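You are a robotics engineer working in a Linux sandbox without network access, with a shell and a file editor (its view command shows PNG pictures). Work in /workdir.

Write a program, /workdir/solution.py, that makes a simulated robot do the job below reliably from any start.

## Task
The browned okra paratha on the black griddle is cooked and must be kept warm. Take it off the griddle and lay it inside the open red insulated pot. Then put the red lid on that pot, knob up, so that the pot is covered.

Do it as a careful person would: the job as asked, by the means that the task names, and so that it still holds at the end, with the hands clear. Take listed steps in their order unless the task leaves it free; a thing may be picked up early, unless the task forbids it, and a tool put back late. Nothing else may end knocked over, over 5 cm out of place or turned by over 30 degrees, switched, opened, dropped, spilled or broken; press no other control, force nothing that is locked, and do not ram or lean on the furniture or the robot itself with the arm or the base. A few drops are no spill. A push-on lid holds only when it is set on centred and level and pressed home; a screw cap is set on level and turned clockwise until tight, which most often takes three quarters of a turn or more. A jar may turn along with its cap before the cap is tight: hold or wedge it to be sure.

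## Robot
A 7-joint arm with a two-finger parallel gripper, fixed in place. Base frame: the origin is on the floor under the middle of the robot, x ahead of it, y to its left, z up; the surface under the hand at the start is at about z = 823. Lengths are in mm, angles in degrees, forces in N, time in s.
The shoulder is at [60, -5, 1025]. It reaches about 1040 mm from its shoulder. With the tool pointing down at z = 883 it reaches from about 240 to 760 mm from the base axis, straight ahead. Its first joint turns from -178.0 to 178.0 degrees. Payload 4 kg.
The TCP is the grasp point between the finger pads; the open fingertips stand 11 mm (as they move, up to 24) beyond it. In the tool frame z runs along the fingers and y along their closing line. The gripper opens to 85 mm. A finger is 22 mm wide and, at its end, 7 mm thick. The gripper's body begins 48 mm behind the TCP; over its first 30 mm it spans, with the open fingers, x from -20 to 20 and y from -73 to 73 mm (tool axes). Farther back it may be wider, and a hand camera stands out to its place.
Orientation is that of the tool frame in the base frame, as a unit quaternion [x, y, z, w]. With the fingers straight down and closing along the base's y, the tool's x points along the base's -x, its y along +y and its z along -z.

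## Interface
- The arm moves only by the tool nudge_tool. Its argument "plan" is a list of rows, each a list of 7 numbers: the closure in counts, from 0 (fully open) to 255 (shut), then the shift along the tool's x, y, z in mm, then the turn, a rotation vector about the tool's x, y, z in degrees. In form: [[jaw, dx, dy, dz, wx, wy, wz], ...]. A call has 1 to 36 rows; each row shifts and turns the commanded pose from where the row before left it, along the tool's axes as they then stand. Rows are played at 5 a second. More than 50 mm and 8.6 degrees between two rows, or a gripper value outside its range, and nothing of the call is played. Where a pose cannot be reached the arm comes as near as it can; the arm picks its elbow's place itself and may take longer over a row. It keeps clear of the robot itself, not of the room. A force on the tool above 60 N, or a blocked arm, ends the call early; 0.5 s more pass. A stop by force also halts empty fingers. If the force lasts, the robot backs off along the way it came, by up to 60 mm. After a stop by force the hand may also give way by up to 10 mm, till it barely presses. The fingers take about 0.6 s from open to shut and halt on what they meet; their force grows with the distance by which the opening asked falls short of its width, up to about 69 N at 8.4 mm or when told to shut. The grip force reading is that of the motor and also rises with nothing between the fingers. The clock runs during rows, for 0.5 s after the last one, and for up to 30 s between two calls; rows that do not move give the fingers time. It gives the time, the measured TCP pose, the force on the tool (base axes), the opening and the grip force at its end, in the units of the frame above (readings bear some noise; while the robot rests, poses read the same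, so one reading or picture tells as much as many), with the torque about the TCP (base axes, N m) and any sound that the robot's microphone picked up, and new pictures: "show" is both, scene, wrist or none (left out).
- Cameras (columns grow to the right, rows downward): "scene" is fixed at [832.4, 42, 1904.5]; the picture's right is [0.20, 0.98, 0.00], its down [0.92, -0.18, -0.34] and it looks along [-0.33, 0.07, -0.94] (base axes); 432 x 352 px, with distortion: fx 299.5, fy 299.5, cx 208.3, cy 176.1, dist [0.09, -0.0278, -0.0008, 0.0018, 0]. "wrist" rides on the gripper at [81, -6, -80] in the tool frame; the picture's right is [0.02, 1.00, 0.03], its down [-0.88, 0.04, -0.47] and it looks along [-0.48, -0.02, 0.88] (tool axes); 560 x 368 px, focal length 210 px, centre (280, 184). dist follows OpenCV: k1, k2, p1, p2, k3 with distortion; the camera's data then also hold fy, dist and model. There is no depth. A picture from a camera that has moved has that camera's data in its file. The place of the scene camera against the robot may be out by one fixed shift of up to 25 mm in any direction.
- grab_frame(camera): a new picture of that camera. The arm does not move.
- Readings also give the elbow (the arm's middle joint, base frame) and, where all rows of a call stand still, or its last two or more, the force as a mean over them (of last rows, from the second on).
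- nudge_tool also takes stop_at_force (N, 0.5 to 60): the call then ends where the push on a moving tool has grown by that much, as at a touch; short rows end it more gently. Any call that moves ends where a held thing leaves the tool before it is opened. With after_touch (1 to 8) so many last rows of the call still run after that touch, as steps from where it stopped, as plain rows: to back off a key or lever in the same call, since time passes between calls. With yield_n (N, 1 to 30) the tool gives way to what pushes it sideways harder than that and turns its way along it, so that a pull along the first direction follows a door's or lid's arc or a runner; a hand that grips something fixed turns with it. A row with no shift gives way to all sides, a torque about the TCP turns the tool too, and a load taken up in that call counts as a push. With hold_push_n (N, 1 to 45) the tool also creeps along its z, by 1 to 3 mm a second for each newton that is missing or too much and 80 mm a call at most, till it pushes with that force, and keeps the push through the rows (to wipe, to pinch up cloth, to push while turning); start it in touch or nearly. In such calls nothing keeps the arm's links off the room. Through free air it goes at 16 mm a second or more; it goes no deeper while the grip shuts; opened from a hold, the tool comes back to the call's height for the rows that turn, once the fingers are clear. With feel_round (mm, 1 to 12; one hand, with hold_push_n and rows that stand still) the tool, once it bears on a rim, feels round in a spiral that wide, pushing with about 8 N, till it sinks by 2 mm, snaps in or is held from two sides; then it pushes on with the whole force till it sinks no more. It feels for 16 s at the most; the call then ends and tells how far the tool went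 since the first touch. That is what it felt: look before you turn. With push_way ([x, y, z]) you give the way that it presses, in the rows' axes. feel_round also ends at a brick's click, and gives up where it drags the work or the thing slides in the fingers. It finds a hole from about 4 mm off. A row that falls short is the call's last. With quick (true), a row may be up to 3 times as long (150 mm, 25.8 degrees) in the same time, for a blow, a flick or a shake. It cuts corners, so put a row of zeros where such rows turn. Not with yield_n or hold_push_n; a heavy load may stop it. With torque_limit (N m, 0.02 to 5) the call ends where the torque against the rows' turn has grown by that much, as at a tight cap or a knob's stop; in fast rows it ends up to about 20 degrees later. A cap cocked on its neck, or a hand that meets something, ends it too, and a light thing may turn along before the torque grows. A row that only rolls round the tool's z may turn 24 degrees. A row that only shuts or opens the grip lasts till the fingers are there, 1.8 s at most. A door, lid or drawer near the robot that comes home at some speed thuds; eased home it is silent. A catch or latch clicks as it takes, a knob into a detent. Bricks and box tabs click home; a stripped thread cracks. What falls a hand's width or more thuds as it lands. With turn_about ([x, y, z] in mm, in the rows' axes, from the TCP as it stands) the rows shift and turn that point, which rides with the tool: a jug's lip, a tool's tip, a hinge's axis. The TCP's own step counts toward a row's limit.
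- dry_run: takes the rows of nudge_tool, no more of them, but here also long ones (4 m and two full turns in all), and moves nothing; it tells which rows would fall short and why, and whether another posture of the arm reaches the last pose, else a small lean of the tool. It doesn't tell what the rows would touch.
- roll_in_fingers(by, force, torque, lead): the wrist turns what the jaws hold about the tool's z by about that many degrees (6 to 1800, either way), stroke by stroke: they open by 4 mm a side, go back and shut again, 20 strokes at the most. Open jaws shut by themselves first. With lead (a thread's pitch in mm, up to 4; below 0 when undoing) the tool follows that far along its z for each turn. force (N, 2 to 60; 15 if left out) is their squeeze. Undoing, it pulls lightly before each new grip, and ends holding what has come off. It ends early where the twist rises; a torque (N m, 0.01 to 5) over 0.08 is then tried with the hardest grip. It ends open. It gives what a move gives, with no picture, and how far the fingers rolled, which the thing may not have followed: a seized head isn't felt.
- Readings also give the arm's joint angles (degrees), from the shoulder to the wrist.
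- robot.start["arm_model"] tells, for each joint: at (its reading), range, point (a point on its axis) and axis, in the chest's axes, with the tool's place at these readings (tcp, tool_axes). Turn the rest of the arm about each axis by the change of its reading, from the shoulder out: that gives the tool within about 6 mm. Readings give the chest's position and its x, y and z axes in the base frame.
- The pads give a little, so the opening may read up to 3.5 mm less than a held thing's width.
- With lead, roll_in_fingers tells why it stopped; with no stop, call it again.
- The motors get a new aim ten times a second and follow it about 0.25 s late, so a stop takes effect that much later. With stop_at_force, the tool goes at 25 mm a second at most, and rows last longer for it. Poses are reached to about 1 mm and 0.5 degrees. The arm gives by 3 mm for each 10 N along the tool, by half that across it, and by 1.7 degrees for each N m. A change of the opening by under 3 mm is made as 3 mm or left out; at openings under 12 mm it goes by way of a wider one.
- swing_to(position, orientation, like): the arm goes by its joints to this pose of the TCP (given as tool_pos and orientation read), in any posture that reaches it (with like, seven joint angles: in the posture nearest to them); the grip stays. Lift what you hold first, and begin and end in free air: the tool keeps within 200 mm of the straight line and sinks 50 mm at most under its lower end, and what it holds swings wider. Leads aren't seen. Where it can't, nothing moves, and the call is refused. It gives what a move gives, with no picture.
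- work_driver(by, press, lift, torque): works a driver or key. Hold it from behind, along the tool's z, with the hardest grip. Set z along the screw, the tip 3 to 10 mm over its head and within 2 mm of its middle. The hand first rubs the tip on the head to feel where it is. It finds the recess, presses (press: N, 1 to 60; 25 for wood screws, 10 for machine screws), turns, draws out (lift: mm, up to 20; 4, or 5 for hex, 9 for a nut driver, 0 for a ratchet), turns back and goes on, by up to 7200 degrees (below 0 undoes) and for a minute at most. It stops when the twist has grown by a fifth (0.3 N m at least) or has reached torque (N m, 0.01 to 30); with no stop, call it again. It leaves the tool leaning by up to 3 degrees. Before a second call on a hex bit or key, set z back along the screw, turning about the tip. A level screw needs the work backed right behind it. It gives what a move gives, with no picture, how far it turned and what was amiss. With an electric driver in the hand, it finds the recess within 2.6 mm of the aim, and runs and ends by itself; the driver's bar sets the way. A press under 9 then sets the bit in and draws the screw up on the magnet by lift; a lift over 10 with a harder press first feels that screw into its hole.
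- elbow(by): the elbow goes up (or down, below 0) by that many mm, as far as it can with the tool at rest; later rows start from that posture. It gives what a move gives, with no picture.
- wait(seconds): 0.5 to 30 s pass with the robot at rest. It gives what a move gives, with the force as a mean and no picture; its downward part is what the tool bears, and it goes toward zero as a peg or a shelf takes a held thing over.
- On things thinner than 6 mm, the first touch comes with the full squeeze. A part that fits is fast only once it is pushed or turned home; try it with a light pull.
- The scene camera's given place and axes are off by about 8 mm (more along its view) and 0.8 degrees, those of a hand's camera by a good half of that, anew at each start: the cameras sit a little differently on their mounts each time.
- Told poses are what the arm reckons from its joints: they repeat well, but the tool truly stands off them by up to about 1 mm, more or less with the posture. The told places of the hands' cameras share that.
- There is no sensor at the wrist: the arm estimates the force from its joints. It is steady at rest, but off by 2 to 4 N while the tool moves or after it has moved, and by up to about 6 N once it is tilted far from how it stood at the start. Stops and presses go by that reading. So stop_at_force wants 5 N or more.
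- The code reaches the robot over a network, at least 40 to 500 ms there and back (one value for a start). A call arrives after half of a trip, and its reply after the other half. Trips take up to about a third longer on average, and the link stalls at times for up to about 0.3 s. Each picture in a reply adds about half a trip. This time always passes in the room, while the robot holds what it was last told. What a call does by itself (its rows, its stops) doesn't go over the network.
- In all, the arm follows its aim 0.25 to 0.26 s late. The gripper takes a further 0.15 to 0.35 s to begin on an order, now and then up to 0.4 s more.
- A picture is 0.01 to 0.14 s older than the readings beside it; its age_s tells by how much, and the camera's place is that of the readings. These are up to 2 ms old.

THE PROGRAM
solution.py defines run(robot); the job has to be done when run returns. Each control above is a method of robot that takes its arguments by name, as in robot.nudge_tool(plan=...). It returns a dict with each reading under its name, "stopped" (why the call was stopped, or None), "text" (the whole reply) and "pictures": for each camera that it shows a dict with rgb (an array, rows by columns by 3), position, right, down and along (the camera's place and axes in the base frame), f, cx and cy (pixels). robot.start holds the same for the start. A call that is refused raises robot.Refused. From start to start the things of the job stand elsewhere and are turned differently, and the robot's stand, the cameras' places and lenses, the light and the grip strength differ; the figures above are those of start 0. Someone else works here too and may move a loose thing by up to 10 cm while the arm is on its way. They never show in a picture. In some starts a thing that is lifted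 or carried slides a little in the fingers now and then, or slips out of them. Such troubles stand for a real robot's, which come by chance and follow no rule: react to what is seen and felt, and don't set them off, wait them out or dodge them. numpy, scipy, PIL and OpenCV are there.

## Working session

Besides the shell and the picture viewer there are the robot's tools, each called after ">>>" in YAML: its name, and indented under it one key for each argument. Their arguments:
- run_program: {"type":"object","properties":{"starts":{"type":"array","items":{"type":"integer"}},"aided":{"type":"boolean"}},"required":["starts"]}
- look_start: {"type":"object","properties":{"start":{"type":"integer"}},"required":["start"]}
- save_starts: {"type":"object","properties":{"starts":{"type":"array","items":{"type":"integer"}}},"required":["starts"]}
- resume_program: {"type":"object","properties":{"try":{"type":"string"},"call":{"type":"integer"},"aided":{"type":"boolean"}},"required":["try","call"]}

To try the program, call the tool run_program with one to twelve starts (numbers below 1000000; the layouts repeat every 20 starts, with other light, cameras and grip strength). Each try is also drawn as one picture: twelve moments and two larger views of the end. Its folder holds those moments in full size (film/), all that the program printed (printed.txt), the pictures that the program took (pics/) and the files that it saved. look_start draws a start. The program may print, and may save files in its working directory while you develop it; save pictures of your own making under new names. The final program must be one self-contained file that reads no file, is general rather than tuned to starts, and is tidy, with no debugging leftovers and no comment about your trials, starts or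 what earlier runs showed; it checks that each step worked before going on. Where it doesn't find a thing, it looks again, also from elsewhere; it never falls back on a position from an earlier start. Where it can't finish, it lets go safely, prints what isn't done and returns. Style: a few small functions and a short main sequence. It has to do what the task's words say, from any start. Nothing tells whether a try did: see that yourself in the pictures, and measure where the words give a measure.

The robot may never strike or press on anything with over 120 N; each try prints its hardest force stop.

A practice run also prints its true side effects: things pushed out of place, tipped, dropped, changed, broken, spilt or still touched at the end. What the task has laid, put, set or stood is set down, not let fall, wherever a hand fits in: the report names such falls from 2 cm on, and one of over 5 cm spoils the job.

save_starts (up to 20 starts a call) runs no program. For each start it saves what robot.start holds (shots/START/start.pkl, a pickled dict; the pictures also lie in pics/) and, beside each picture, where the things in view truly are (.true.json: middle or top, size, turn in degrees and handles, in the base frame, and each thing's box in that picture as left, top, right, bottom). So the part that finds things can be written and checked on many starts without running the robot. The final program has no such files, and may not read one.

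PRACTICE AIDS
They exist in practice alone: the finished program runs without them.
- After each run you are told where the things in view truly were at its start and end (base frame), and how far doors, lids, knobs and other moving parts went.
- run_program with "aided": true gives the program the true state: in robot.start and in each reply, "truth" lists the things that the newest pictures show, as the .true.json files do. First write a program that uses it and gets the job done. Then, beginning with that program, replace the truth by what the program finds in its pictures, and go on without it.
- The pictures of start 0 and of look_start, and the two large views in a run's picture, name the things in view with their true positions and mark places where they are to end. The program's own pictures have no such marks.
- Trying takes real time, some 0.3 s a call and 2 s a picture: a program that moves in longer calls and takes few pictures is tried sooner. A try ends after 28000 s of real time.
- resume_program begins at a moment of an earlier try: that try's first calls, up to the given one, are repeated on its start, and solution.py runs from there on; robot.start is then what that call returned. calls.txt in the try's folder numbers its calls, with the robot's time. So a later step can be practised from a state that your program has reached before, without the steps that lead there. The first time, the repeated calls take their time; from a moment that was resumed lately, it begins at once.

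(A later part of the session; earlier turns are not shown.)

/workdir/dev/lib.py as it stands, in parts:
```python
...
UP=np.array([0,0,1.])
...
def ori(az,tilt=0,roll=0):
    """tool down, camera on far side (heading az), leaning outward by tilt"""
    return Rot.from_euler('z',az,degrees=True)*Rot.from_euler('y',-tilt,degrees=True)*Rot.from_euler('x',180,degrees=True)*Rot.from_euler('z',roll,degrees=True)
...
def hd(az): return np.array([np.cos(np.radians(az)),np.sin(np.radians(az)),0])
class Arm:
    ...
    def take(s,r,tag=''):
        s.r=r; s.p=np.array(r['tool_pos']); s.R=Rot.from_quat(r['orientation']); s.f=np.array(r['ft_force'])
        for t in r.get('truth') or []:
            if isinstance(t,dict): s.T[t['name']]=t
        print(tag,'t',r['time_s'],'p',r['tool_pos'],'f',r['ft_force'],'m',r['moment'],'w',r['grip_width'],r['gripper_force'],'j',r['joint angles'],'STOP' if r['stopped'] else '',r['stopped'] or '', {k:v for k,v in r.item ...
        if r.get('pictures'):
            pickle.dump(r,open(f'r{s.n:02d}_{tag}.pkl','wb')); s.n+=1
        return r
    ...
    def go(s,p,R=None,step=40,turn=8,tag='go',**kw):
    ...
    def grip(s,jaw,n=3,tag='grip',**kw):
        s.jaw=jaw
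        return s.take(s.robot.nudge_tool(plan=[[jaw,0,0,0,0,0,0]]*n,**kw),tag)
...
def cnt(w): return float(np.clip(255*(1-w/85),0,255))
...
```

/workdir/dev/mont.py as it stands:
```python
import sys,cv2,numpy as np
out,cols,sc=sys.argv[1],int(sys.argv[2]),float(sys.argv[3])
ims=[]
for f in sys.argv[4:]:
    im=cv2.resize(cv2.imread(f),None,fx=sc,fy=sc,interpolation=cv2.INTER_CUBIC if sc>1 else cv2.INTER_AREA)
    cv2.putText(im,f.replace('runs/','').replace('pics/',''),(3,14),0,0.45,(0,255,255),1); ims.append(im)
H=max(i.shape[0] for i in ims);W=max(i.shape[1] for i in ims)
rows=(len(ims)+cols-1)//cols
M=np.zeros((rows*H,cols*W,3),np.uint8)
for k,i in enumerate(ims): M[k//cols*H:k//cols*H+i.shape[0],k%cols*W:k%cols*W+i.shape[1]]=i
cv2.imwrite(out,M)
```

```bash
cd /workdir; d=$(ls -d runs/* | tail -1); grep -v err $d/printed.txt | sed 's/ j \[[^]]*\]//; s/STOP.*/STOP/'; python dev/mont.py pics/a.png 4 0.9 $(ls $d/pics/*wrist.png | tail -n +2)
```

```text
start t 0.0 p [429.8, -163.8, 1127.7] f [0.0, 0.0, 0.0] m [0.0, 0.0, 0.0] w 85.3 0.0   
swing t 8.4 p [452.3, 79.7, 1174.8] f [-0.6, -1.5, -1.6] m [0.17, -0.15, -0.02] w 85.3 0.2   
pot t 11.6 p [333.6, 67.7, 1073.1] f [0.9, -1.7, -0.3] m [0.26, 0.25, 0.1] w 85.3 0.0   
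pot t 15.0 p [334.0, 67.8, 1073.3] f [0.5, 1.6, -0.8] m [-0.33, 0.21, -0.02] w 85.3 0.0   
pot t 18.4 p [333.9, 67.8, 1073.3] f [-1.5, 2.6, 0.3] m [-0.4, -0.16, 0.02] w 85.3 0.0   
lid t 22.7 p [313.7, 429.7, 1023.1] f [-0.2, 2.1, 0.6] m [-0.44, 0.01, -0.02] w 85.3 0.0   
side t 24.9 p [447.8, 297.5, 881.8] f [-0.2, 0.4, 0.3] m [-0.15, -0.05, -0.01] w 85.3 0.0   
go t 26.8 p [314.6, 430.6, 922.9] f [0.3, 0.2, -1.1] m [-0.12, 0.04, -0.01] w 85.3 0.0   
go t 28.4 p [313.3, 431.3, 884.5] f [1.2, 0.3, -1.1] m [-0.2, 0.21, -0.06] w 50.5 0.1   
touch t 33.6 p [314.2, 431.6, 855.7] f [-0.9, -0.3, 3.2] m [-0.14, 0.17, 0.18] w 50.5 0.1   
at t 34.6 p [314.1, 431.9, 857.7] f [-0.3, -0.3, 0.1] m [-0.02, -0.01, -0.01] w 49.9 0.0   
grip t 36.8 p [314.0, 431.3, 858.9] f [-0.3, -0.6, 3.9] m [-0.36, -0.15, -0.2] w 27.3 67.1   {'mean force': [-0.07, -0.13, 1.9]}
lift t 39.8 p [314.4, 431.6, 967.2] f [0.2, 1.0, -4.2] m [-0.23, 0.11, -0.09] w 27.3 67.8   
{'name': 'casserole lid', 'centre': [314.0, 431.0, 950.0], 'size': [241.0, 241.0, 37.0], 'yaw': -72.0, 'tilt': 0, 'foot_top_z': [931.0, 968.0]}
over t 42.9 p [333.5, 67.8, 967.6] f [0.4, -0.4, -2.0] m [0.05, 0.25, -0.04] w 27.3 67.2   
{'name': 'casserole lid', 'centre': [333.0, 68.0, 949.0], 'size': [241.0, 241.0, 37.0], 'yaw': -71.0, 'tilt': 3, 'foot_top_z': [924.0, 974.0]}
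go t 45.0 p [343.6, 72.7, 939.6] f [1.0, -1.1, -3.2] m [0.13, 0.24, -0.01] w 27.3 67.5   
set10 t 47.1 p [344.0, 72.8, 933.7] f [1.2, -0.4, -1.2] m [-0.07, 0.17, -0.11] w 27.3 67.3 STOP
{'name': 'casserole lid', 'centre': [344.0, 73.0, 915.0], 'size': [241.0, 241.0, 37.0], 'yaw': -72.0, 'tilt': 2, 'foot_top_z': [891.0, 939.0]} {'name': 'insulated bread casserole', 'centre': [334.0, 68.0, 858.0], 'size': [232.0, 232.0, 71.0], 'yaw': 9.0, 'tilt': 0, 'foot_top_z': [823.0, 894.0]}
go t 48.5 p [343.5, 72.6, 953.0] f [0.7, 1.6, -1.4] m [-0.32, 0.04, -0.24] w 27.3 66.9   
go t 49.5 p [338.8, 71.4, 939.2] f [0.9, 1.9, -2.9] m [-0.25, 0.18, 0.12] w 27.3 67.6   
set6 t 51.5 p [339.6, 70.7, 933.4] f [1.4, 0.0, 0.2] m [-0.37, 0.12, 0.02] w 27.3 67.0 STOP
{'name': 'casserole lid', 'centre': [339.0, 71.0, 915.0], 'size': [241.0, 241.0, 37.0], 'yaw': -72.0, 'tilt': 2, 'foot_top_z': [891.0, 938.0]} {'name': 'insulated bread casserole', 'centre': [334.0, 68.0, 858.0], 'size': [232.0, 232.0, 71.0], 'yaw': 9.0, 'tilt': 0, 'foot_top_z': [823.0, 894.0]}
go t 52.8 p [339.1, 70.9, 953.9] f [0.6, 0.8, -1.4] m [-0.27, 0.09, -0.16] w 27.3 67.7   
go t 53.8 p [336.9, 69.9, 938.8] f [0.4, 1.7, -1.3] m [-0.18, 0.19, 0.14] w 27.3 67.7   
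set3 t 56.0 p [337.5, 69.1, 931.1] f [0.8, -1.2, -3.0] m [0.14, 0.29, 0.0] w 27.3 67.2 STOP
{'name': 'casserole lid', 'centre': [337.0, 69.0, 913.0], 'size': [241.0, 241.0, 37.0], 'yaw': -71.0, 'tilt': 3, 'foot_top_z': [887.0, 938.0]} {'name': 'insulated bread casserole', 'centre': [334.0, 68.0, 858.0], 'size': [232.0, 232.0, 71.0], 'yaw': 8.0, 'tilt': 0, 'foot_top_z': [823.0, 894.0]}
go t 57.3 p [337.1, 69.2, 952.0] f [0.3, 0.9, -2.8] m [-0.23, 0.06, -0.15] w 27.3 67.3   
go t 58.3 p [333.5, 68.2, 938.5] f [-1.2, 0.6, -2.0] m [-0.09, 0.03, 0.17] w 27.3 67.4   
set0 t 60.5 p [334.1, 67.7, 930.2] f [0.7, 0.4, -2.1] m [-0.11, 0.08, 0.04] w 27.3 67.7 STOP
{'name': 'casserole lid', 'centre': [334.0, 68.0, 912.0], 'size': [241.0, 241.0, 37.0], 'yaw': -71.0, 'tilt': 1, 'foot_top_z': [890.0, 934.0]} {'name': 'insulated bread casserole', 'centre': [333.0, 69.0, 858.0], 'size': [232.0, 232.0, 71.0], 'yaw': 8.0, 'tilt': 0, 'foot_top_z': [823.0, 894.0]}
grip t 62.0 p [334.3, 67.7, 930.5] f [0.2, 0.7, -0.1] m [-0.19, 0.03, 0.04] w 60.0 0.0   {'mean force': [0.25, 0.66, -0.68]}
done t 63.8 p [333.3, 67.8, 1072.5] f [-0.6, 1.8, -0.7] m [-0.25, 0.05, -0.15] w 60.0 0.1   
{'name': 'casserole lid', 'centre': [334.0, 68.0, 911.0], 'size': [241.0, 241.0, 37.0], 'yaw': -71.0, 'tilt': 0, 'foot_top_z': [893.0, 930.0]} {'name': 'insulated bread casserole', 'centre': [333.0, 69.0, 858.0], 'size': [232.0, 232.0, 71.0], 'yaw': 8.0, 'tilt': 0, 'foot_top_z': [823.0, 894.0]}
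go t 66.6 p [334.7, 328.3, 973.0] f [1.0, -1.4, 0.2] m [0.09, 0.16, -0.12] w 60.0 0.0   
side t 68.1 p [334.2, 327.3, 868.0] f [0.3, 0.4, -0.3] m [-0.17, 0.11, 0.02] w 60.0 0.2   
{'name': 'casserole lid', 'centre': [334.0, 68.0, 911.0], 'size': [241.0, 241.0, 37.0], 'yaw': -71.0, 'tilt': 0, 'foot_top_z': [893.0, 930.0]} {'name': 'insulated bread casserole', 'centre': [333.0, 69.0, 858.0], 'size': [232.0, 232.0, 71.0], 'yaw': 8.0, 'tilt': 0, 'foot_top_z': [823.0, 894.0]}
```

View /workdir/pics/a.png

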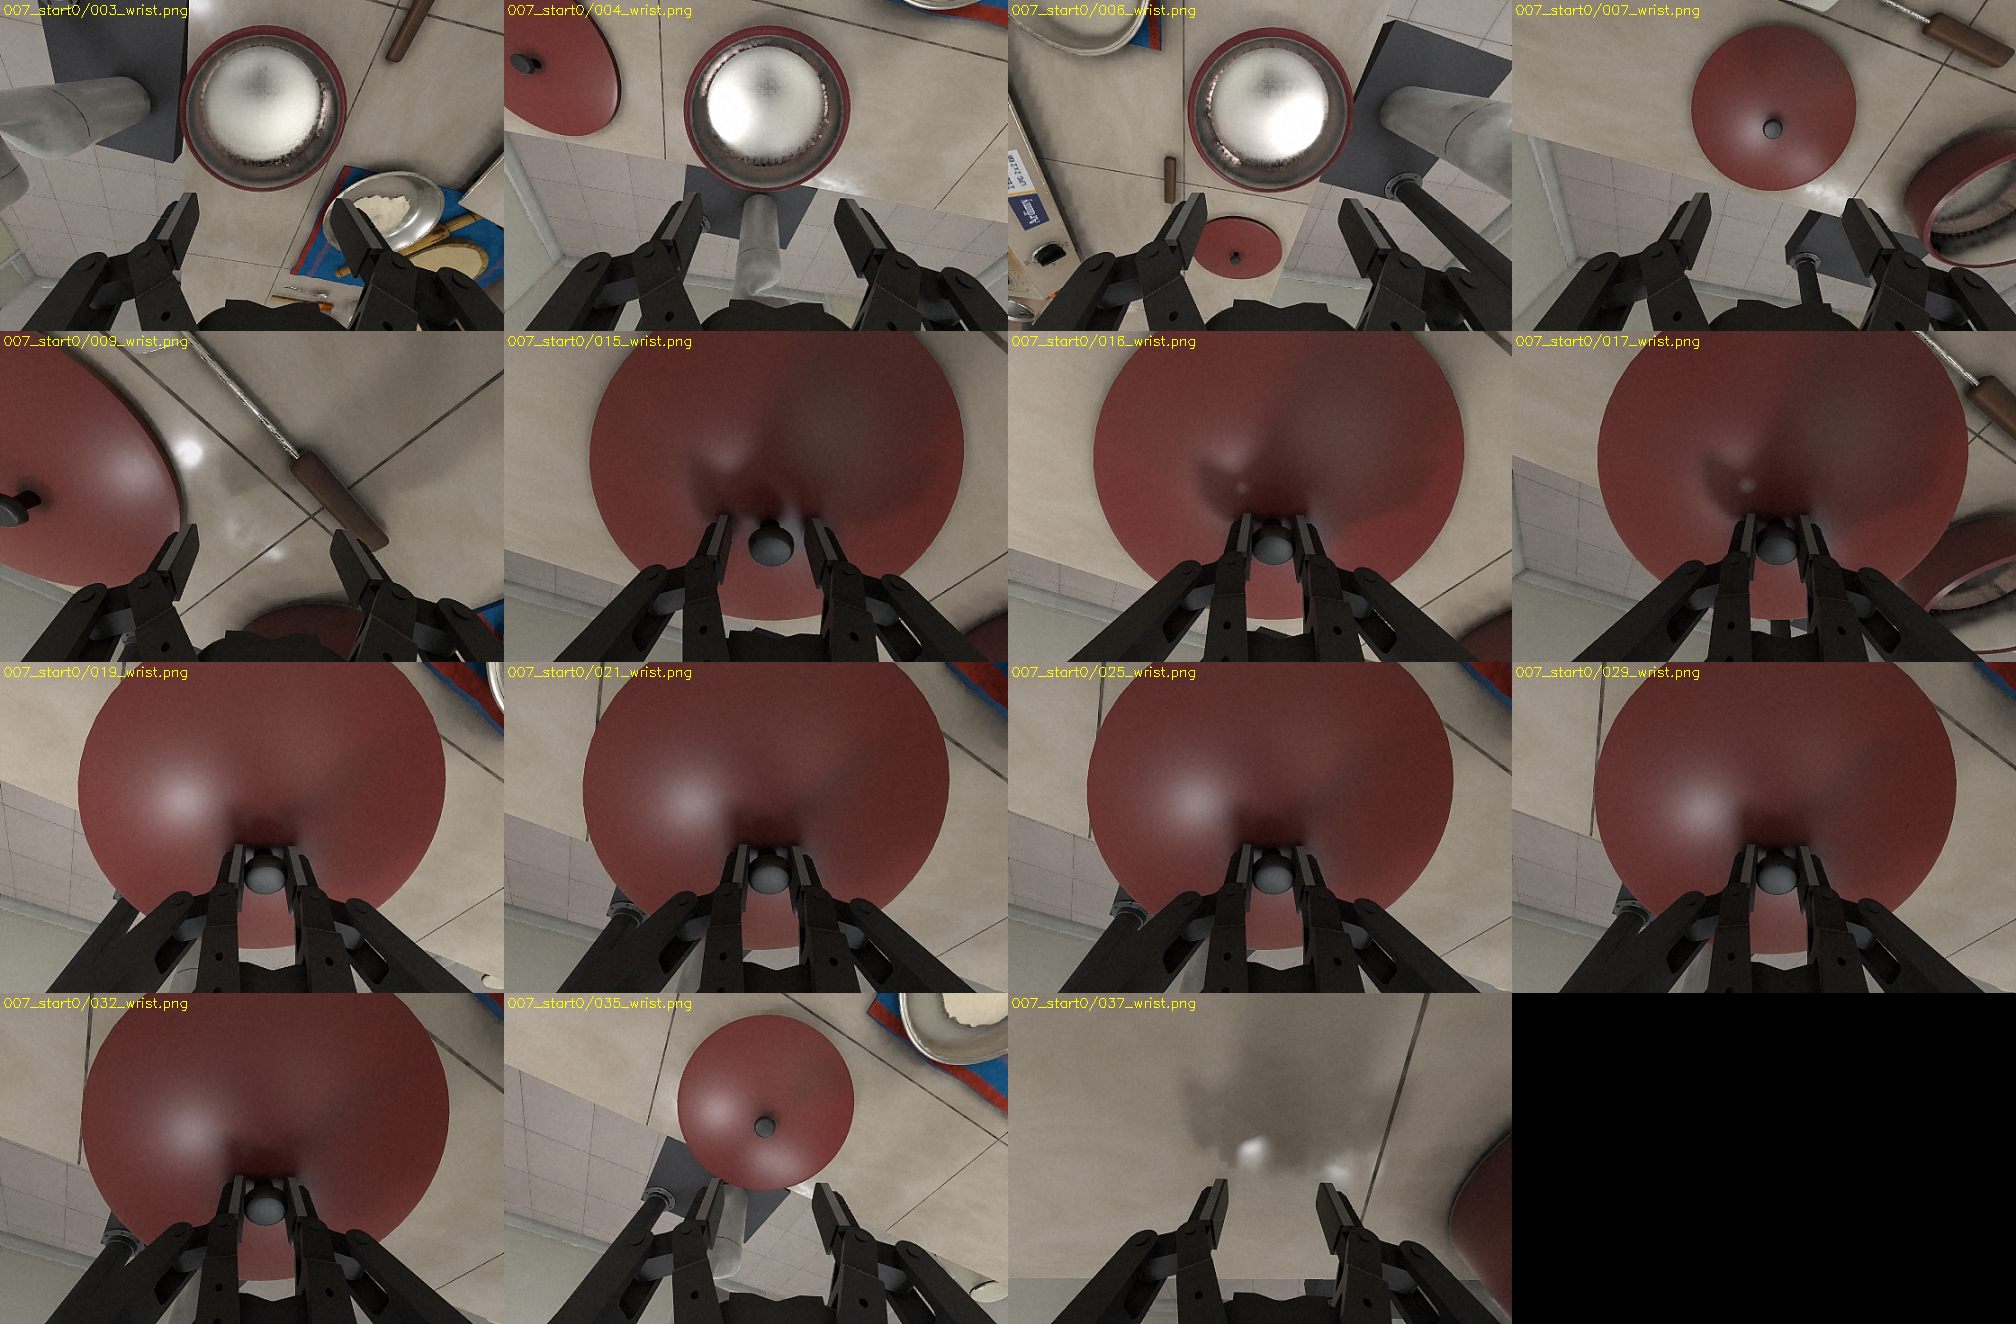

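```bash
cd /workdir; cat > dev/e6.py <<'EOF'
def run(robot):
    a=Arm(robot,cnt(60))
    pot=np.array([333,69,823.])
    def side():
        a.jaw=0
        a.go(pot+UP*220+hd(80)*300,ori(80,0))
        a.go(pot+UP*45+hd(80)*170,ori(80,-35),show='wrist',tag='side');print(a.T['casserole lid'],a.T['insulated bread casserole'])
        a.go(pot+UP*220+hd(80)*250,ori(60,0))
    a.go(a.p+UP*150)
    side()
    cur=0
    for dx in (5,12):
        a.jaw=cnt(60)
        a.go(pot+UP*160+hd(30)*cur,ori(30,0))
        a.go(pot+UP*108+hd(30)*cur)
        a.grip(cnt(22),1)
        a.go(pot+UP*125+hd(30)*cur,step=5)
        a.go(pot+UP*125+hd(30)*dx,step=5)
        a.go(pot+UP*90+hd(30)*dx,step=2,stop_at_force=10,tag='set');print(a.T['casserole lid'])
        a.grip(cnt(60),1,show='wrist');print(a.T['casserole lid'])
        cur=dx
        a.go(a.p+UP*100)
        side()
EOF
cat dev/lib.py dev/e6.py > solution.py
```

```text
(no output)
```

>>> resume_program:
  try: "runs/007_start0"
  call: 28
  aided: true

```text
start 0: the program ran to its end; ended at 124 s after 26 calls; force stops 0; side effects: none; picture: runs/008_start0/film.png
truly, at the start (base frame, mm): okra paratha middle [911.0, 172.0, 955.0]; casserole top [334.0, 68.0, 831.0], turned 9.0 degrees; casserole lid middle [314.0, 431.0, 841.0], turned -72.0 degrees; insulated bread casserole middle [334.0, 68.0, 858.0], turned 9.0 degrees; steel flour plate middle [631.0, -64.0, 843.0], turned -86.0 degrees; wooden rolling pin middle [740.0, -141.0, 843.0], turned -123.0 degrees; teaspoon middle [621.0, -407.0, 830.0], turned 3.0 degrees
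truly, at the end (base frame, mm): okra paratha middle [911.0, 172.0, 955.0]; casserole lid middle [345.0, 75.0, 910.0], turned -71.0 degrees; insulated bread casserole middle [333.0, 69.0, 858.0], turned 8.0 degrees; steel turner middle [491.0, 351.0, 831.0], turned -88.0 degrees; left burner knob middle [717.0, 478.0, 897.0], turned to 0.0 degrees (shut 0.0, open 170.0); right burner knob middle [741.0, 151.0, 897.0], turned to 0.0 degrees (shut 0.0, open 170.0); lighter plunger middle [529.0, 663.0, 834.0], slid to -0.0 (shut 0.0, open 14.0)
truly, parts that move: right burner knob turns from 0 (shut) to 170 (open) degrees: 0 at the start, 0 to 0 on the way, 0 at the end; lighter plunger slides from 0 (shut) to 14 (open) mm: -0 at the start, -0 to -0 on the way, -0 at the end; left burner knob turns from 0 (shut) to 170 (open) degrees: 0 at the start, 0 to 0 on the way, 0 at the end
23, -0.04, 0.04] w 60.3 0.1 j [0.6, 7.2, -15.1, 123.1, 2.4, 50.2, 12.9]   
    err [ 0.8  0.7 -0.1] 0.43
grip t 106.5 p [338.1, 72.3, 931.4] f [0.0, 1.8, -0.9] m [-0.21, 0.04, 0.01] w 27.5 33.8 j [0.6, 7.1, -15.1, 123.1, 2.4, 50.2, 12.8]   {'mean force': [-0.05, 1.89, -0.66]}
go t 108.2 p [337.2, 71.5, 947.7] f [-0.7, 0.8, -3.1] m [-0.15, -0.11, -0.07] w 27.5 33.8 j [0.2, 5.2, -15.0, 121.4, 1.6, 53.7, 13.8]   
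    err [-0.1  0.  -0.3] 0.2
go t 109.4 p [343.6, 74.6, 947.9] f [-0.8, 0.4, -1.6] m [-0.27, -0.02, -0.02] w 27.5 34.0 j [0.6, 6.2, -15.1, 120.3, 2.0, 53.9, 13.2]   
    err [ 0.2 -0.4 -0.1] 0.2
set t 112.8 p [344.2, 74.6, 930.3] f [-0.2, 1.4, -1.3] m [-0.22, -0.1, 0.02] w 27.3 33.5 j [0.8, 8.1, -15.0, 122.3, 2.5, 50.1, 12.7] STOP stopped in row 13: the force on the tool changed by as much as was asked; the commanded pose now lies on the row's line, as far along as the tool got {'stopped in row 13': "the force on the tool changed by as much as was asked; the commanded pose now lies on the row's line, as far along as the tool got"}
    err [ 0.8 -0.4 17.3] 0.16
{'name': 'casserole lid', 'centre': [345.0, 75.0, 910.0], 'size': [241.0, 241.0, 37.0], 'yaw': -71.0, 'tilt': 4, 'foot_top_z': [884.0, 937.0]}
grip t 114.2 p [344.1, 74.4, 930.4] f [0.0, 1.3, -0.3] m [-0.23, 0.0, 0.05] w 60.3 0.2 j [0.8, 8.0, -15.0, 122.3, 2.5, 50.2, 12.6]   {'mean force': [-0.09, 1.27, -0.69]}
{'name': 'casserole lid', 'centre': [345.0, 75.0, 910.0], 'size': [241.0, 241.0, 37.0], 'yaw': -71.0, 'tilt': 4, 'foot_top_z': [884.0, 936.0]}
go t 115.8 p [343.3, 74.4, 1030.2] f [1.4, -1.2, 0.4] m [0.13, 0.21, -0.17] w 60.3 0.1 j [-0.2, 0.0, -14.4, 109.7, -0.2, 70.4, 15.8]   
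    err [-0.8  0.  -0.2] 0.16
go t 119.0 p [386.4, 363.7, 1042.9] f [0.5, 0.9, -1.0] m [-0.12, 0.22, -0.01] w 85.3 0.1 j [29.7, 28.6, -30.9, 73.5, 14.2, 82.0, 20.3]   
    err [ 1.3 -0.7 -0.1] 0.41
side t 121.0 p [363.8, 236.8, 867.3] f [0.3, 1.2, 1.5] m [-0.26, 0.09, -0.09] w 85.3 0.0 j [39.0, 46.0, -20.7, 86.7, 27.6, 84.7, 10.8]   
    err [ 1.3  0.4 -0.7] 0.55
{'name': 'casserole lid', 'centre': [345.0, 75.0, 910.0], 'size': [241.0, 241.0, 37.0], 'yaw': -71.0, 'tilt': 4, 'foot_top_z': [884.0, 936.0]} {'name': 'insulated bread casserole', 'centre': [333.0, 69.0, 858.0], 'size': [232.0, 232.0, 71.0], 'yaw': 8.0, 'tilt': 0, 'foot_top_z': [823.0, 894.0]}
go t 123.9 p [376.1, 315.3, 1041.6] f [0.1, -0.8, 0.6] m [0.01, 0.08, 0.0] w 85.3 0.0 j [27.8, 21.8, -25.1, 82.5, 9.2, 78.1, 6.6]   
    err [-0.3  0.1 -1.4] 0.36
```

```bash
cd /workdir; d=$(ls -d runs/* | tail -1); grep -v -e err -e '^go' $d/printed.txt | sed 's/ j \[[^]]*\]//; s/STOP.*/STOP/'; python dev/mont.py pics/a.png 2 1.6 $(ls $d/pics/*wrist.png | tail -n 5 | sed -n '1p;3p;5p')
```

```text
start t 68.1 p [334.1, 327.4, 868.2] f [0.3, 0.4, -0.3] m [-0.17, 0.11, 0.02] w 60.0 0.2   
side t 75.5 p [361.3, 236.4, 867.4] f [0.0, 0.2, 2.3] m [0.02, -0.05, -0.08] w 84.7 0.2   
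{'name': 'casserole lid', 'centre': [334.0, 68.0, 911.0], 'size': [241.0, 241.0, 37.0], 'yaw': -71.0, 'tilt': 0, 'foot_top_z': [893.0, 930.0]} {'name': 'insulated bread casserole', 'centre': [333.0, 69.0, 858.0], 'size': [232.0, 232.0, 71.0], 'yaw': 8.0, 'tilt': 0, 'foot_top_z': [823.0, 894.0]}
grip t 83.5 p [333.5, 68.9, 930.8] f [-0.4, 0.1, 1.4] m [-0.2, -0.03, -0.04] w 27.3 33.4   {'mean force': [-0.17, 0.39, 1.39]}
set t 89.7 p [337.6, 71.8, 930.8] f [-0.3, 0.0, -2.3] m [0.06, 0.01, 0.08] w 27.3 34.0 STOP
{'name': 'casserole lid', 'centre': [337.0, 71.0, 911.0], 'size': [241.0, 241.0, 37.0], 'yaw': -71.0, 'tilt': 1, 'foot_top_z': [891.0, 932.0]}
grip t 91.1 p [337.7, 71.8, 931.0] f [-0.1, 0.0, 0.2] m [0.03, 0.02, 0.13] w 60.3 0.0   {'mean force': [-0.11, 0.01, -0.17]}
{'name': 'casserole lid', 'centre': [338.0, 72.0, 911.0], 'size': [241.0, 241.0, 37.0], 'yaw': -71.0, 'tilt': 4, 'foot_top_z': [883.0, 939.0]}
side t 98.7 p [362.9, 237.4, 868.2] f [-0.7, -0.4, 1.9] m [-0.06, -0.18, 0.02] w 85.3 0.0   
{'name': 'casserole lid', 'centre': [338.0, 72.0, 911.0], 'size': [241.0, 241.0, 37.0], 'yaw': -71.0, 'tilt': 4, 'foot_top_z': [883.0, 939.0]} {'name': 'insulated bread casserole', 'centre': [333.0, 69.0, 858.0], 'size': [232.0, 232.0, 71.0], 'yaw': 8.0, 'tilt': 0, 'foot_top_z': [823.0, 894.0]}
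grip t 106.5 p [338.1, 72.3, 931.4] f [0.0, 1.8, -0.9] m [-0.21, 0.04, 0.01] w 27.5 33.8   {'mean force': [-0.05, 1.89, -0.66]}
set t 112.8 p [344.2, 74.6, 930.3] f [-0.2, 1.4, -1.3] m [-0.22, -0.1, 0.02] w 27.3 33.5 STOP
{'name': 'casserole lid', 'centre': [345.0, 75.0, 910.0], 'size': [241.0, 241.0, 37.0], 'yaw': -71.0, 'tilt': 4, 'foot_top_z': [884.0, 937.0]}
grip t 114.2 p [344.1, 74.4, 930.4] f [0.0, 1.3, -0.3] m [-0.23, 0.0, 0.05] w 60.3 0.2   {'mean force': [-0.09, 1.27, -0.69]}
{'name': 'casserole lid', 'centre': [345.0, 75.0, 910.0], 'size': [241.0, 241.0, 37.0], 'yaw': -71.0, 'tilt': 4, 'foot_top_z': [884.0, 936.0]}
side t 121.0 p [363.8, 236.8, 867.3] f [0.3, 1.2, 1.5] m [-0.26, 0.09, -0.09] w 85.3 0.0   
{'name': 'casserole lid', 'centre': [345.0, 75.0, 910.0], 'size': [241.0, 241.0, 37.0], 'yaw': -71.0, 'tilt': 4, 'foot_top_z': [884.0, 936.0]} {'name': 'insulated bread casserole', 'centre': [333.0, 69.0, 858.0], 'size': [232.0, 232.0, 71.0], 'yaw': 8.0, 'tilt': 0, 'foot_top_z': [823.0, 894.0]}
```

View /workdir/pics/a.png

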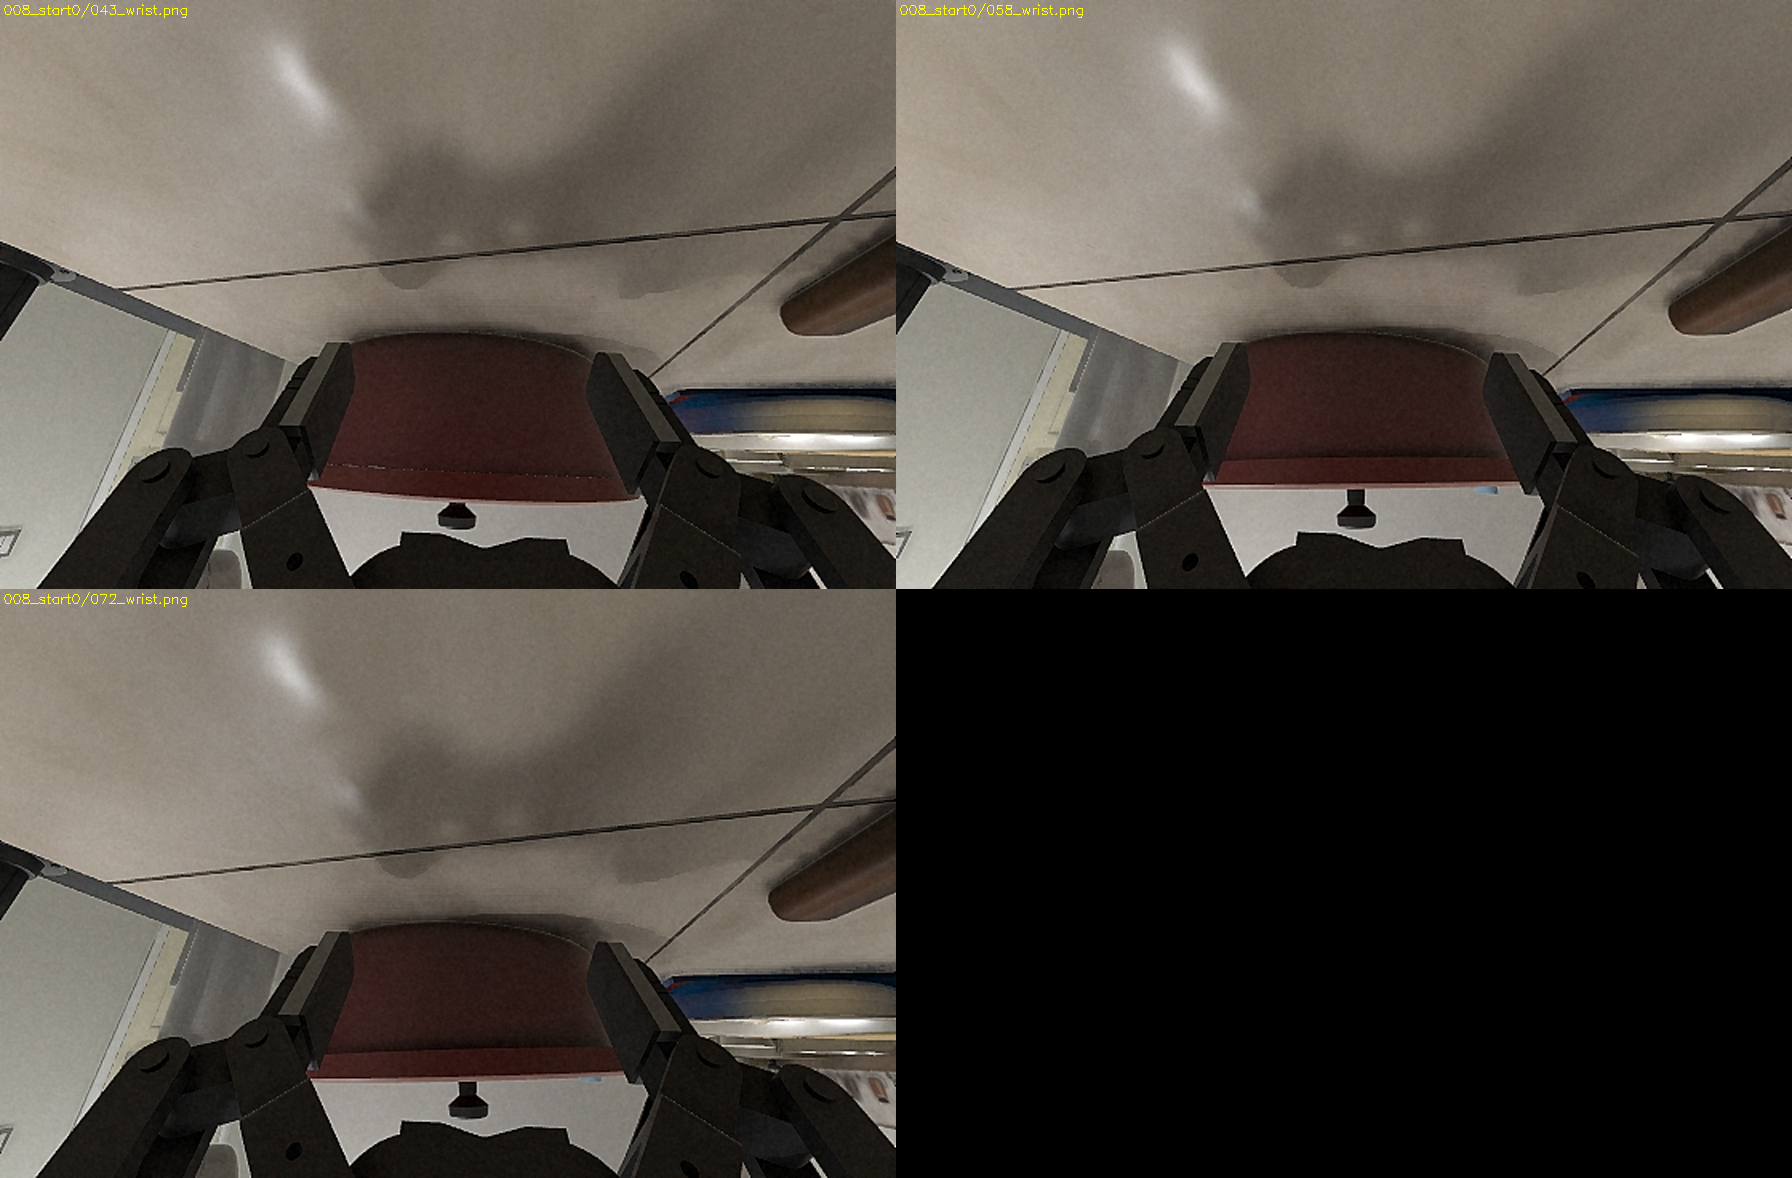

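>>> save_starts:
  starts: [20,21,22,23,24,25,26,27,28,29,30,31,32,33,34,35,36,37,38,39]

```text
shots/20: start.pkl, pics/000_scene.true.json, pics/000_wrist.true.json
shots/21: start.pkl, pics/000_scene.true.json, pics/000_wrist.true.json
shots/22: start.pkl, pics/000_scene.true.json, pics/000_wrist.true.json
shots/23: start.pkl, pics/000_scene.true.json, pics/000_wrist.true.json
shots/24: start.pkl, pics/000_scene.true.json, pics/000_wrist.true.json
shots/25: start.pkl, pics/000_scene.true.json, pics/000_wrist.true.json
shots/26: start.pkl, pics/000_scene.true.json, pics/000_wrist.true.json
shots/27: start.pkl, pics/000_scene.true.json, pics/000_wrist.true.json
shots/28: start.pkl, pics/000_scene.true.json, pics/000_wrist.true.json
shots/29: start.pkl, pics/000_scene.true.json, pics/000_wrist.true.json
shots/30: start.pkl, pics/000_scene.true.json, pics/000_wrist.true.json
shots/31: start.pkl, pics/000_scene.true.json, pics/000_wrist.true.json
shots/32: start.pkl, pics/000_scene.true.json, pics/000_wrist.true.json
shots/33: start.pkl, pics/000_scene.true.json, pics/000_wrist.true.json
shots/34: start.pkl, pics/000_scene.true.json, pics/000_wrist.true.json
shots/35: start.pkl, pics/000_scene.true.json, pics/000_wrist.true.json
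shots/36: start.pkl, pics/000_scene.true.json, pics/000_wrist.true.json
shots/37: start.pkl, pics/000_scene.true.json, pics/000_wrist.true.json
shots/38: start.pkl, pics/000_scene.true.json, pics/000_wrist.true.json
shots/39: start.pkl, pics/000_scene.true.json, pics/000_wrist.true.json
```

```bash
cd /workdir; cat > dev/e7.py <<'EOF'
def run(robot):
    a=Arm(robot,cnt(60))
    pot=np.array([333,69,823.])
    def st(): print(a.T['casserole lid'],a.T['insulated bread casserole'])
    a.go(a.p+UP*150)
    a.go(np.array([334,68,1000]),ori(30,0))
    a.go(np.array([334,68,931]))
    a.grip(cnt(20),1)
    a.go(a.p+UP*10,step=5)
    a.go(pot+UP*118,step=5)
    a.go(pot+UP*90,step=1,stop_at_force=12,tag='set',show='wrist');st()
    r=a.grip(a.jaw,8,hold_push_n=25,tag='push',show='wrist');st()
    r=a.grip(a.jaw,8,hold_push_n=20,feel_round=4,tag='feel',show='wrist');st();print(r['text'])
    a.go(a.p+UP*12,step=5)
    pot[:2]=a.T['insulated bread casserole']['centre'][:2]
    a.go(pot+UP*112,ori(30,0),step=5)
    for k in range(4):
        a.take(robot.nudge_tool(plan=[[a.jaw,0,0,0,0,0,1]]*8,hold_push_n=6,show='wrist'),'turn');st()
    r=a.grip(a.jaw,10,hold_push_n=42,tag='push',show='wrist');st()
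    a.grip(cnt(60),1)
    a.go(a.p+UP*120,show='both');st()
EOF
cat dev/lib.py dev/e7.py > solution.py; python -c "
import pickle,json
for i in range(20,40):
    d=pickle.load(open(f'shots/{i}/start.pkl','rb'))
    T={}
    for c in ('scene','wrist'):
        for t in json.load(open(f'shots/{i}/pics/000_{c}.true.json'))['things']: T[t['name']]=t
    p=T['okra paratha'];c=T['insulated bread casserole'];l=T['casserole lid']
    print(i,d['tool_pos'],'P',p['centre'],'pot',c['centre'],c['size'],'lid',l['centre'],l['size'],d['pictures']['wrist']['f'])
"
```

```text
20 [277.7, 253.9, 1127.4] P [911.0, 172.0, 955.0] pot [334.0, 68.0, 858.0] [232.0, 232.0, 71.0] lid [314.0, 431.0, 841.0] [241.0, 241.0, 37.0] 167.5
21 [250.7, 280.0, 1172.8] P [916.0, 148.0, 951.0] pot [301.0, -13.0, 854.0] [232.0, 232.0, 71.0] lid [334.0, 386.0, 837.0] [241.0, 241.0, 37.0] 194.8
22 [369.9, 68.6, 1152.3] P [884.0, -154.0, 951.0] pot [297.0, -327.0, 854.0] [232.0, 232.0, 71.0] lid [304.0, 162.0, 837.0] [241.0, 241.0, 37.0] 166.9
23 [279.0, 252.1, 1198.7] P [917.0, -50.0, 958.0] pot [330.0, -80.0, 861.0] [232.0, 232.0, 71.0] lid [273.0, 324.0, 844.0] [241.0, 241.0, 37.0] 181.6
24 [359.4, 111.9, 1211.7] P [888.0, -147.0, 957.0] pot [333.0, -289.0, 860.0] [232.0, 232.0, 71.0] lid [313.0, 112.0, 843.0] [241.0, 241.0, 37.0] 169.2
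25 [88.0, -365.6, 1120.1] P [443.0, -822.0, 948.0] pot [77.0, -401.0, 851.0] [232.0, 232.0, 71.0] lid [279.0, -194.0, 834.0] [241.0, 241.0, 37.0] 209.5
26 [427.3, -168.7, 1126.0] P [887.0, -194.0, 954.0] pot [285.0, -261.0, 857.0] [232.0, 232.0, 71.0] lid [273.0, 88.0, 840.0] [241.0, 241.0, 37.0] 193.8
27 [430.7, 189.3, 1122.0] P [891.0, -124.0, 950.0] pot [289.0, -175.0, 853.0] [232.0, 232.0, 71.0] lid [272.0, 344.0, 836.0] [241.0, 241.0, 37.0] 191.1
28 [230.9, -296.9, 1144.1] P [899.0, -147.0, 944.0] pot [285.0, -339.0, 847.0] [232.0, 232.0, 71.0] lid [291.0, -13.0, 829.0] [241.0, 241.0, 37.0] 166.0
29 [348.3, 142.5, 1261.5] P [920.0, -98.0, 962.0] pot [339.0, -253.0, 865.0] [232.0, 232.0, 71.0] lid [295.0, 259.0, 848.0] [241.0, 241.0, 37.0] 192.2
30 [381.1, 205.4, 1122.0] P [916.0, -125.0, 949.0] pot [348.0, -132.0, 852.0] [232.0, 232.0, 71.0] lid [327.0, 120.0, 835.0] [241.0, 241.0, 37.0] 170.6
31 [357.1, -119.0, 1162.1] P [871.0, -269.0, 956.0] pot [264.0, -457.0, 859.0] [232.0, 232.0, 71.0] lid [289.0, 106.0, 842.0] [241.0, 241.0, 37.0] 203.8
32 [52.0, -372.4, 1128.4] P [659.0, -643.0, 956.0] pot [103.0, -410.0, 859.0] [232.0, 232.0, 71.0] lid [402.0, -38.0, 842.0] [241.0, 241.0, 37.0] 191.0
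33 [430.7, 161.5, 1126.6] P [894.0, -154.0, 954.0] pot [346.0, -342.0, 857.0] [232.0, 232.0, 71.0] lid [292.0, 108.0, 840.0] [241.0, 241.0, 37.0] 194.4
34 [373.7, -267.7, 1129.1] P [870.0, -250.0, 957.0] pot [270.0, -384.0, 860.0] [232.0, 232.0, 71.0] lid [323.0, 70.0, 843.0] [241.0, 241.0, 37.0] 190.5
35 [374.9, -33.3, 1204.4] P [881.0, -117.0, 943.0] pot [266.0, -296.0, 846.0] [232.0, 232.0, 71.0] lid [303.0, 239.0, 829.0] [241.0, 241.0, 37.0] 183.8
36 [397.5, -230.7, 1168.5] P [501.0, -790.0, 952.0] pot [21.0, -405.0, 855.0] [232.0, 232.0, 71.0] lid [332.0, -145.0, 838.0] [241.0, 241.0, 37.0] 186.5
37 [237.8, -291.7, 1159.6] P [917.0, -126.0, 959.0] pot [317.0, -173.0, 862.0] [232.0, 232.0, 71.0] lid [323.0, 105.0, 845.0] [241.0, 241.0, 37.0] 194.1
38 [209.2, -312.5, 1163.3] P [914.0, -95.0, 959.0] pot [316.0, -278.0, 862.0] [232.0, 232.0, 71.0] lid [341.0, 117.0, 845.0] [241.0, 241.0, 37.0] 168.3
39 [357.2, -118.7, 1146.2] P [879.0, -178.0, 951.0] pot [281.0, -273.0, 854.0] [232.0, 232.0, 71.0] lid [319.0, 325.0, 837.0] [241.0, 241.0, 37.0] 185.4
```

>>> resume_program:
  try: "runs/007_start0"
  call: 28
  aided: true

```text
start 0: the program ran to its end; ended at 124 s after 18 calls; force stops 0; side effects: none; picture: runs/010_start0/film.png
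truly, at the start (base frame, mm): okra paratha middle [911.0, 172.0, 955.0]; casserole top [334.0, 68.0, 831.0], turned 9.0 degrees; casserole lid middle [314.0, 431.0, 841.0], turned -72.0 degrees; insulated bread casserole middle [334.0, 68.0, 858.0], turned 9.0 degrees; steel flour plate middle [631.0, -64.0, 843.0], turned -86.0 degrees; wooden rolling pin middle [740.0, -141.0, 843.0], turned -123.0 degrees; teaspoon middle [621.0, -407.0, 830.0], turned 3.0 degrees
truly, at the end (base frame, mm): okra paratha middle [911.0, 172.0, 955.0]; casserole lid middle [337.0, 80.0, 904.0], turned -100.0 degrees; insulated bread casserole middle [337.0, 80.0, 858.0], turned -5.0 degrees; steel turner middle [491.0, 351.0, 831.0], turned -88.0 degrees; steel flour plate middle [631.0, -64.0, 843.0], turned -86.0 degrees; right burner knob middle [741.0, 151.0, 897.0], turned to 0.0 degrees (shut 0.0, open 170.0)
truly, parts that move: lighter plunger slides from 0 (shut) to 14 (open) mm: -0 at the start, -0 to -0 on the way, -0 at the end; left burner knob turns from 0 (shut) to 170 (open) degrees: 0 at the start, 0 to 0 on the way, 0 at the end; right burner knob turns from 0 (shut) to 170 (open) degrees: 0 at the start, 0 to 0 on the way, 0 at the end
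, 858.0], 'size': [232.0, 232.0, 71.0], 'yaw': 11.0, 'tilt': 0, 'foot_top_z': [823.0, 894.0]}
turn t 110.8 p [338.1, 81.5, 922.3] f [-0.5, 0.8, 2.8] m [-0.24, -0.05, 0.42] w 27.3 41.0 j [7.2, 8.1, -10.0, 123.9, 1.9, 48.2, -4.1]   
{'name': 'casserole lid', 'centre': [338.0, 81.0, 904.0], 'size': [241.0, 241.0, 37.0], 'yaw': -86.0, 'tilt': 0, 'foot_top_z': [886.0, 923.0]} {'name': 'insulated bread casserole', 'centre': [338.0, 81.0, 858.0], 'size': [232.0, 232.0, 71.0], 'yaw': 9.0, 'tilt': 0, 'foot_top_z': [823.0, 894.0]}
turn t 113.4 p [338.2, 81.0, 922.0] f [0.3, 1.2, 3.6] m [-0.41, 0.08, -0.09] w 26.4 37.0 j [7.9, 8.1, -8.9, 124.0, 1.6, 48.1, -11.6]   
{'name': 'casserole lid', 'centre': [338.0, 81.0, 904.0], 'size': [241.0, 241.0, 37.0], 'yaw': -93.0, 'tilt': 0, 'foot_top_z': [886.0, 923.0]} {'name': 'insulated bread casserole', 'centre': [338.0, 81.0, 858.0], 'size': [232.0, 232.0, 71.0], 'yaw': 3.0, 'tilt': 0, 'foot_top_z': [823.0, 894.0]}
turn t 116.0 p [337.8, 80.8, 921.7] f [1.5, -0.5, 4.7] m [-0.29, 0.21, -0.03] w 27.3 40.8 j [8.9, 8.0, -7.9, 124.1, 1.5, 48.1, -19.6]   
{'name': 'casserole lid', 'centre': [337.0, 81.0, 904.0], 'size': [241.0, 241.0, 37.0], 'yaw': -99.0, 'tilt': 0, 'foot_top_z': [886.0, 923.0]} {'name': 'insulated bread casserole', 'centre': [337.0, 81.0, 858.0], 'size': [232.0, 232.0, 71.0], 'yaw': -4.0, 'tilt': 0, 'foot_top_z': [823.0, 894.0]}
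push t 119.0 p [337.7, 80.8, 921.5] f [-6.8, -2.7, 39.4] m [0.09, 0.31, 0.16] w 27.3 41.3 j [8.9, 7.9, -7.9, 124.4, 1.5, 47.6, -19.8]   {'mean force': [-6.12, -2.32, 35.69]}
{'name': 'casserole lid', 'centre': [337.0, 81.0, 904.0], 'size': [241.0, 241.0, 37.0], 'yaw': -100.0, 'tilt': 0, 'foot_top_z': [886.0, 923.0]} {'name': 'insulated bread casserole', 'centre': [337.0, 81.0, 858.0], 'size': [232.0, 232.0, 71.0], 'yaw': -5.0, 'tilt': 0, 'foot_top_z': [823.0, 894.0]}
grip t 121.6 p [337.1, 80.7, 921.5] f [2.3, -0.1, 1.0] m [-0.02, 0.36, 0.01] w 60.3 0.1 j [8.8, 7.8, -7.9, 124.4, 1.4, 47.7, -19.7]   {'mean force': [2.2, -0.18, 0.72]}
go t 123.2 p [338.3, 81.2, 1025.5] f [0.9, 0.3, 0.0] m [-0.06, 0.15, -0.09] w 60.0 0.0 j [8.2, -0.5, -7.6, 111.1, -0.1, 69.2, -17.8]   
    err [  1.2   0.5 -16. ] 0.0
{'name': 'casserole lid', 'centre': [337.0, 80.0, 904.0], 'size': [241.0, 241.0, 37.0], 'yaw': -100.0, 'tilt': 0, 'foot_top_z': [886.0, 923.0]} {'name': 'insulated bread casserole', 'centre': [337.0, 80.0, 858.0], 'size': [232.0, 232.0, 71.0], 'yaw': -5.0, 'tilt': 0, 'foot_top_z': [823.0, 894.0]}
```

```bash
cd /workdir; d=$(ls -d runs/* | tail -1); grep -v -e err -e '^go' $d/printed.txt | sed 's/ j \[[^]]*\]//; s/STOP.*/STOP/'
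```

```text
start t 68.1 p [334.1, 327.4, 868.2] f [0.3, 0.4, -0.3] m [-0.17, 0.11, 0.02] w 60.0 0.2   
grip t 76.9 p [334.2, 68.2, 931.7] f [-0.4, 1.0, -0.4] m [-0.12, 0.03, 0.14] w 27.3 40.9   {'mean force': [0.09, 1.0, -0.29]}
set t 82.9 p [333.1, 69.3, 931.8] f [0.0, 1.2, -0.2] m [-0.3, 0.05, 0.17] w 27.3 40.7 STOP
{'name': 'casserole lid', 'centre': [333.0, 69.0, 911.0], 'size': [241.0, 241.0, 37.0], 'yaw': -71.0, 'tilt': 0, 'foot_top_z': [893.0, 930.0]} {'name': 'insulated bread casserole', 'centre': [333.0, 69.0, 858.0], 'size': [232.0, 232.0, 71.0], 'yaw': 8.0, 'tilt': 0, 'foot_top_z': [823.0, 894.0]}
push t 85.5 p [333.0, 69.4, 931.6] f [-5.1, -0.6, 22.9] m [-0.38, 0.09, -0.12] w 27.3 41.9   {'mean force': [-4.89, -0.24, 20.97]}
{'name': 'casserole lid', 'centre': [333.0, 69.0, 911.0], 'size': [241.0, 241.0, 37.0], 'yaw': -71.0, 'tilt': 0, 'foot_top_z': [893.0, 930.0]} {'name': 'insulated bread casserole', 'centre': [333.0, 69.0, 858.0], 'size': [232.0, 232.0, 71.0], 'yaw': 8.0, 'tilt': 0, 'foot_top_z': [823.0, 894.0]}
feel t 102.9 p [333.2, 68.9, 928.4] f [1.6, -1.0, 4.9] m [0.07, 0.11, -0.24] w 27.3 40.5   {'mean force': [-0.52, -0.01, 6.24], 'the tool went since the first touch': [0.3, -0.9, -3.2]}
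{'name': 'casserole lid', 'centre': [333.0, 69.0, 910.0], 'size': [241.0, 241.0, 37.0], 'yaw': -71.0, 'tilt': 4, 'foot_top_z': [881.0, 939.0]} {'name': 'insulated bread casserole', 'centre': [338.0, 81.0, 858.0], 'size': [232.0, 232.0, 71.0], 'yaw': 11.0, 'tilt': 0, 'foot_top_z': [823.0, 894.0]}
time_s: 102.9
tool_pos: [333.2, 68.9, 928.4]
orientation: [0.965, 0.261, 0.002, -0.001]
ft_force: [1.6, -1.0, 4.9]
mean force: [-0.52, -0.01, 6.24]
moment: [0.07, 0.11, -0.24]
grip_width: 27.3
gripper_force: 40.5
joint angles: [3.6, 6.3, -11.0, 124.7, 1.4, 48.9, 14.7]
elbow: [105.0, -3.0, 1443.0]
joints allow a turn about the tool's z of: [190.0, -250.0]
the tool went since the first touch: [0.3, -0.9, -3.2]
chest position: [-0.1, 0.1, 1024.9]
chest axes: [[1.0, 0.0, 0.0001], [0.0, 1.0, 0.0], [-0.0001, 0.0, 1.0]]
turn t 108.3 p [338.7, 81.1, 925.2] f [1.3, 1.6, 2.1] m [-0.32, 0.06, 0.11] w 27.3 40.9   
{'name': 'casserole lid', 'centre': [338.0, 81.0, 907.0], 'size': [241.0, 241.0, 37.0], 'yaw': -79.0, 'tilt': 1, 'foot_top_z': [885.0, 929.0]} {'name': 'insulated bread casserole', 'centre': [339.0, 82.0, 858.0], 'size': [232.0, 232.0, 71.0], 'yaw': 11.0, 'tilt': 0, 'foot_top_z': [823.0, 894.0]}
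turn t 110.8 p [338.1, 81.5, 922.3] f [-0.5, 0.8, 2.8] m [-0.24, -0.05, 0.42] w 27.3 41.0   
{'name': 'casserole lid', 'centre': [338.0, 81.0, 904.0], 'size': [241.0, 241.0, 37.0], 'yaw': -86.0, 'tilt': 0, 'foot_top_z': [886.0, 923.0]} {'name': 'insulated bread casserole', 'centre': [338.0, 81.0, 858.0], 'size': [232.0, 232.0, 71.0], 'yaw': 9.0, 'tilt': 0, 'foot_top_z': [823.0, 894.0]}
turn t 113.4 p [338.2, 81.0, 922.0] f [0.3, 1.2, 3.6] m [-0.41, 0.08, -0.09] w 26.4 37.0   
{'name': 'casserole lid', 'centre': [338.0, 81.0, 904.0], 'size': [241.0, 241.0, 37.0], 'yaw': -93.0, 'tilt': 0, 'foot_top_z': [886.0, 923.0]} {'name': 'insulated bread casserole', 'centre': [338.0, 81.0, 858.0], 'size': [232.0, 232.0, 71.0], 'yaw': 3.0, 'tilt': 0, 'foot_top_z': [823.0, 894.0]}
turn t 116.0 p [337.8, 80.8, 921.7] f [1.5, -0.5, 4.7] m [-0.29, 0.21, -0.03] w 27.3 40.8   
{'name': 'casserole lid', 'centre': [337.0, 81.0, 904.0], 'size': [241.0, 241.0, 37.0], 'yaw': -99.0, 'tilt': 0, 'foot_top_z': [886.0, 923.0]} {'name': 'insulated bread casserole', 'centre': [337.0, 81.0, 858.0], 'size': [232.0, 232.0, 71.0], 'yaw': -4.0, 'tilt': 0, 'foot_top_z': [823.0, 894.0]}
push t 119.0 p [337.7, 80.8, 921.5] f [-6.8, -2.7, 39.4] m [0.09, 0.31, 0.16] w 27.3 41.3   {'mean force': [-6.12, -2.32, 35.69]}
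{'name': 'casserole lid', 'centre': [337.0, 81.0, 904.0], 'size': [241.0, 241.0, 37.0], 'yaw': -100.0, 'tilt': 0, 'foot_top_z': [886.0, 923.0]} {'name': 'insulated bread casserole', 'centre': [337.0, 81.0, 858.0], 'size': [232.0, 232.0, 71.0], 'yaw': -5.0, 'tilt': 0, 'foot_top_z': [823.0, 894.0]}
grip t 121.6 p [337.1, 80.7, 921.5] f [2.3, -0.1, 1.0] m [-0.02, 0.36, 0.01] w 60.3 0.1   {'mean force': [2.2, -0.18, 0.72]}
{'name': 'casserole lid', 'centre': [337.0, 80.0, 904.0], 'size': [241.0, 241.0, 37.0], 'yaw': -100.0, 'tilt': 0, 'foot_top_z': [886.0, 923.0]} {'name': 'insulated bread casserole', 'centre': [337.0, 80.0, 858.0], 'size': [232.0, 232.0, 71.0], 'yaw': -5.0, 'tilt': 0, 'foot_top_z': [823.0, 894.0]}
```

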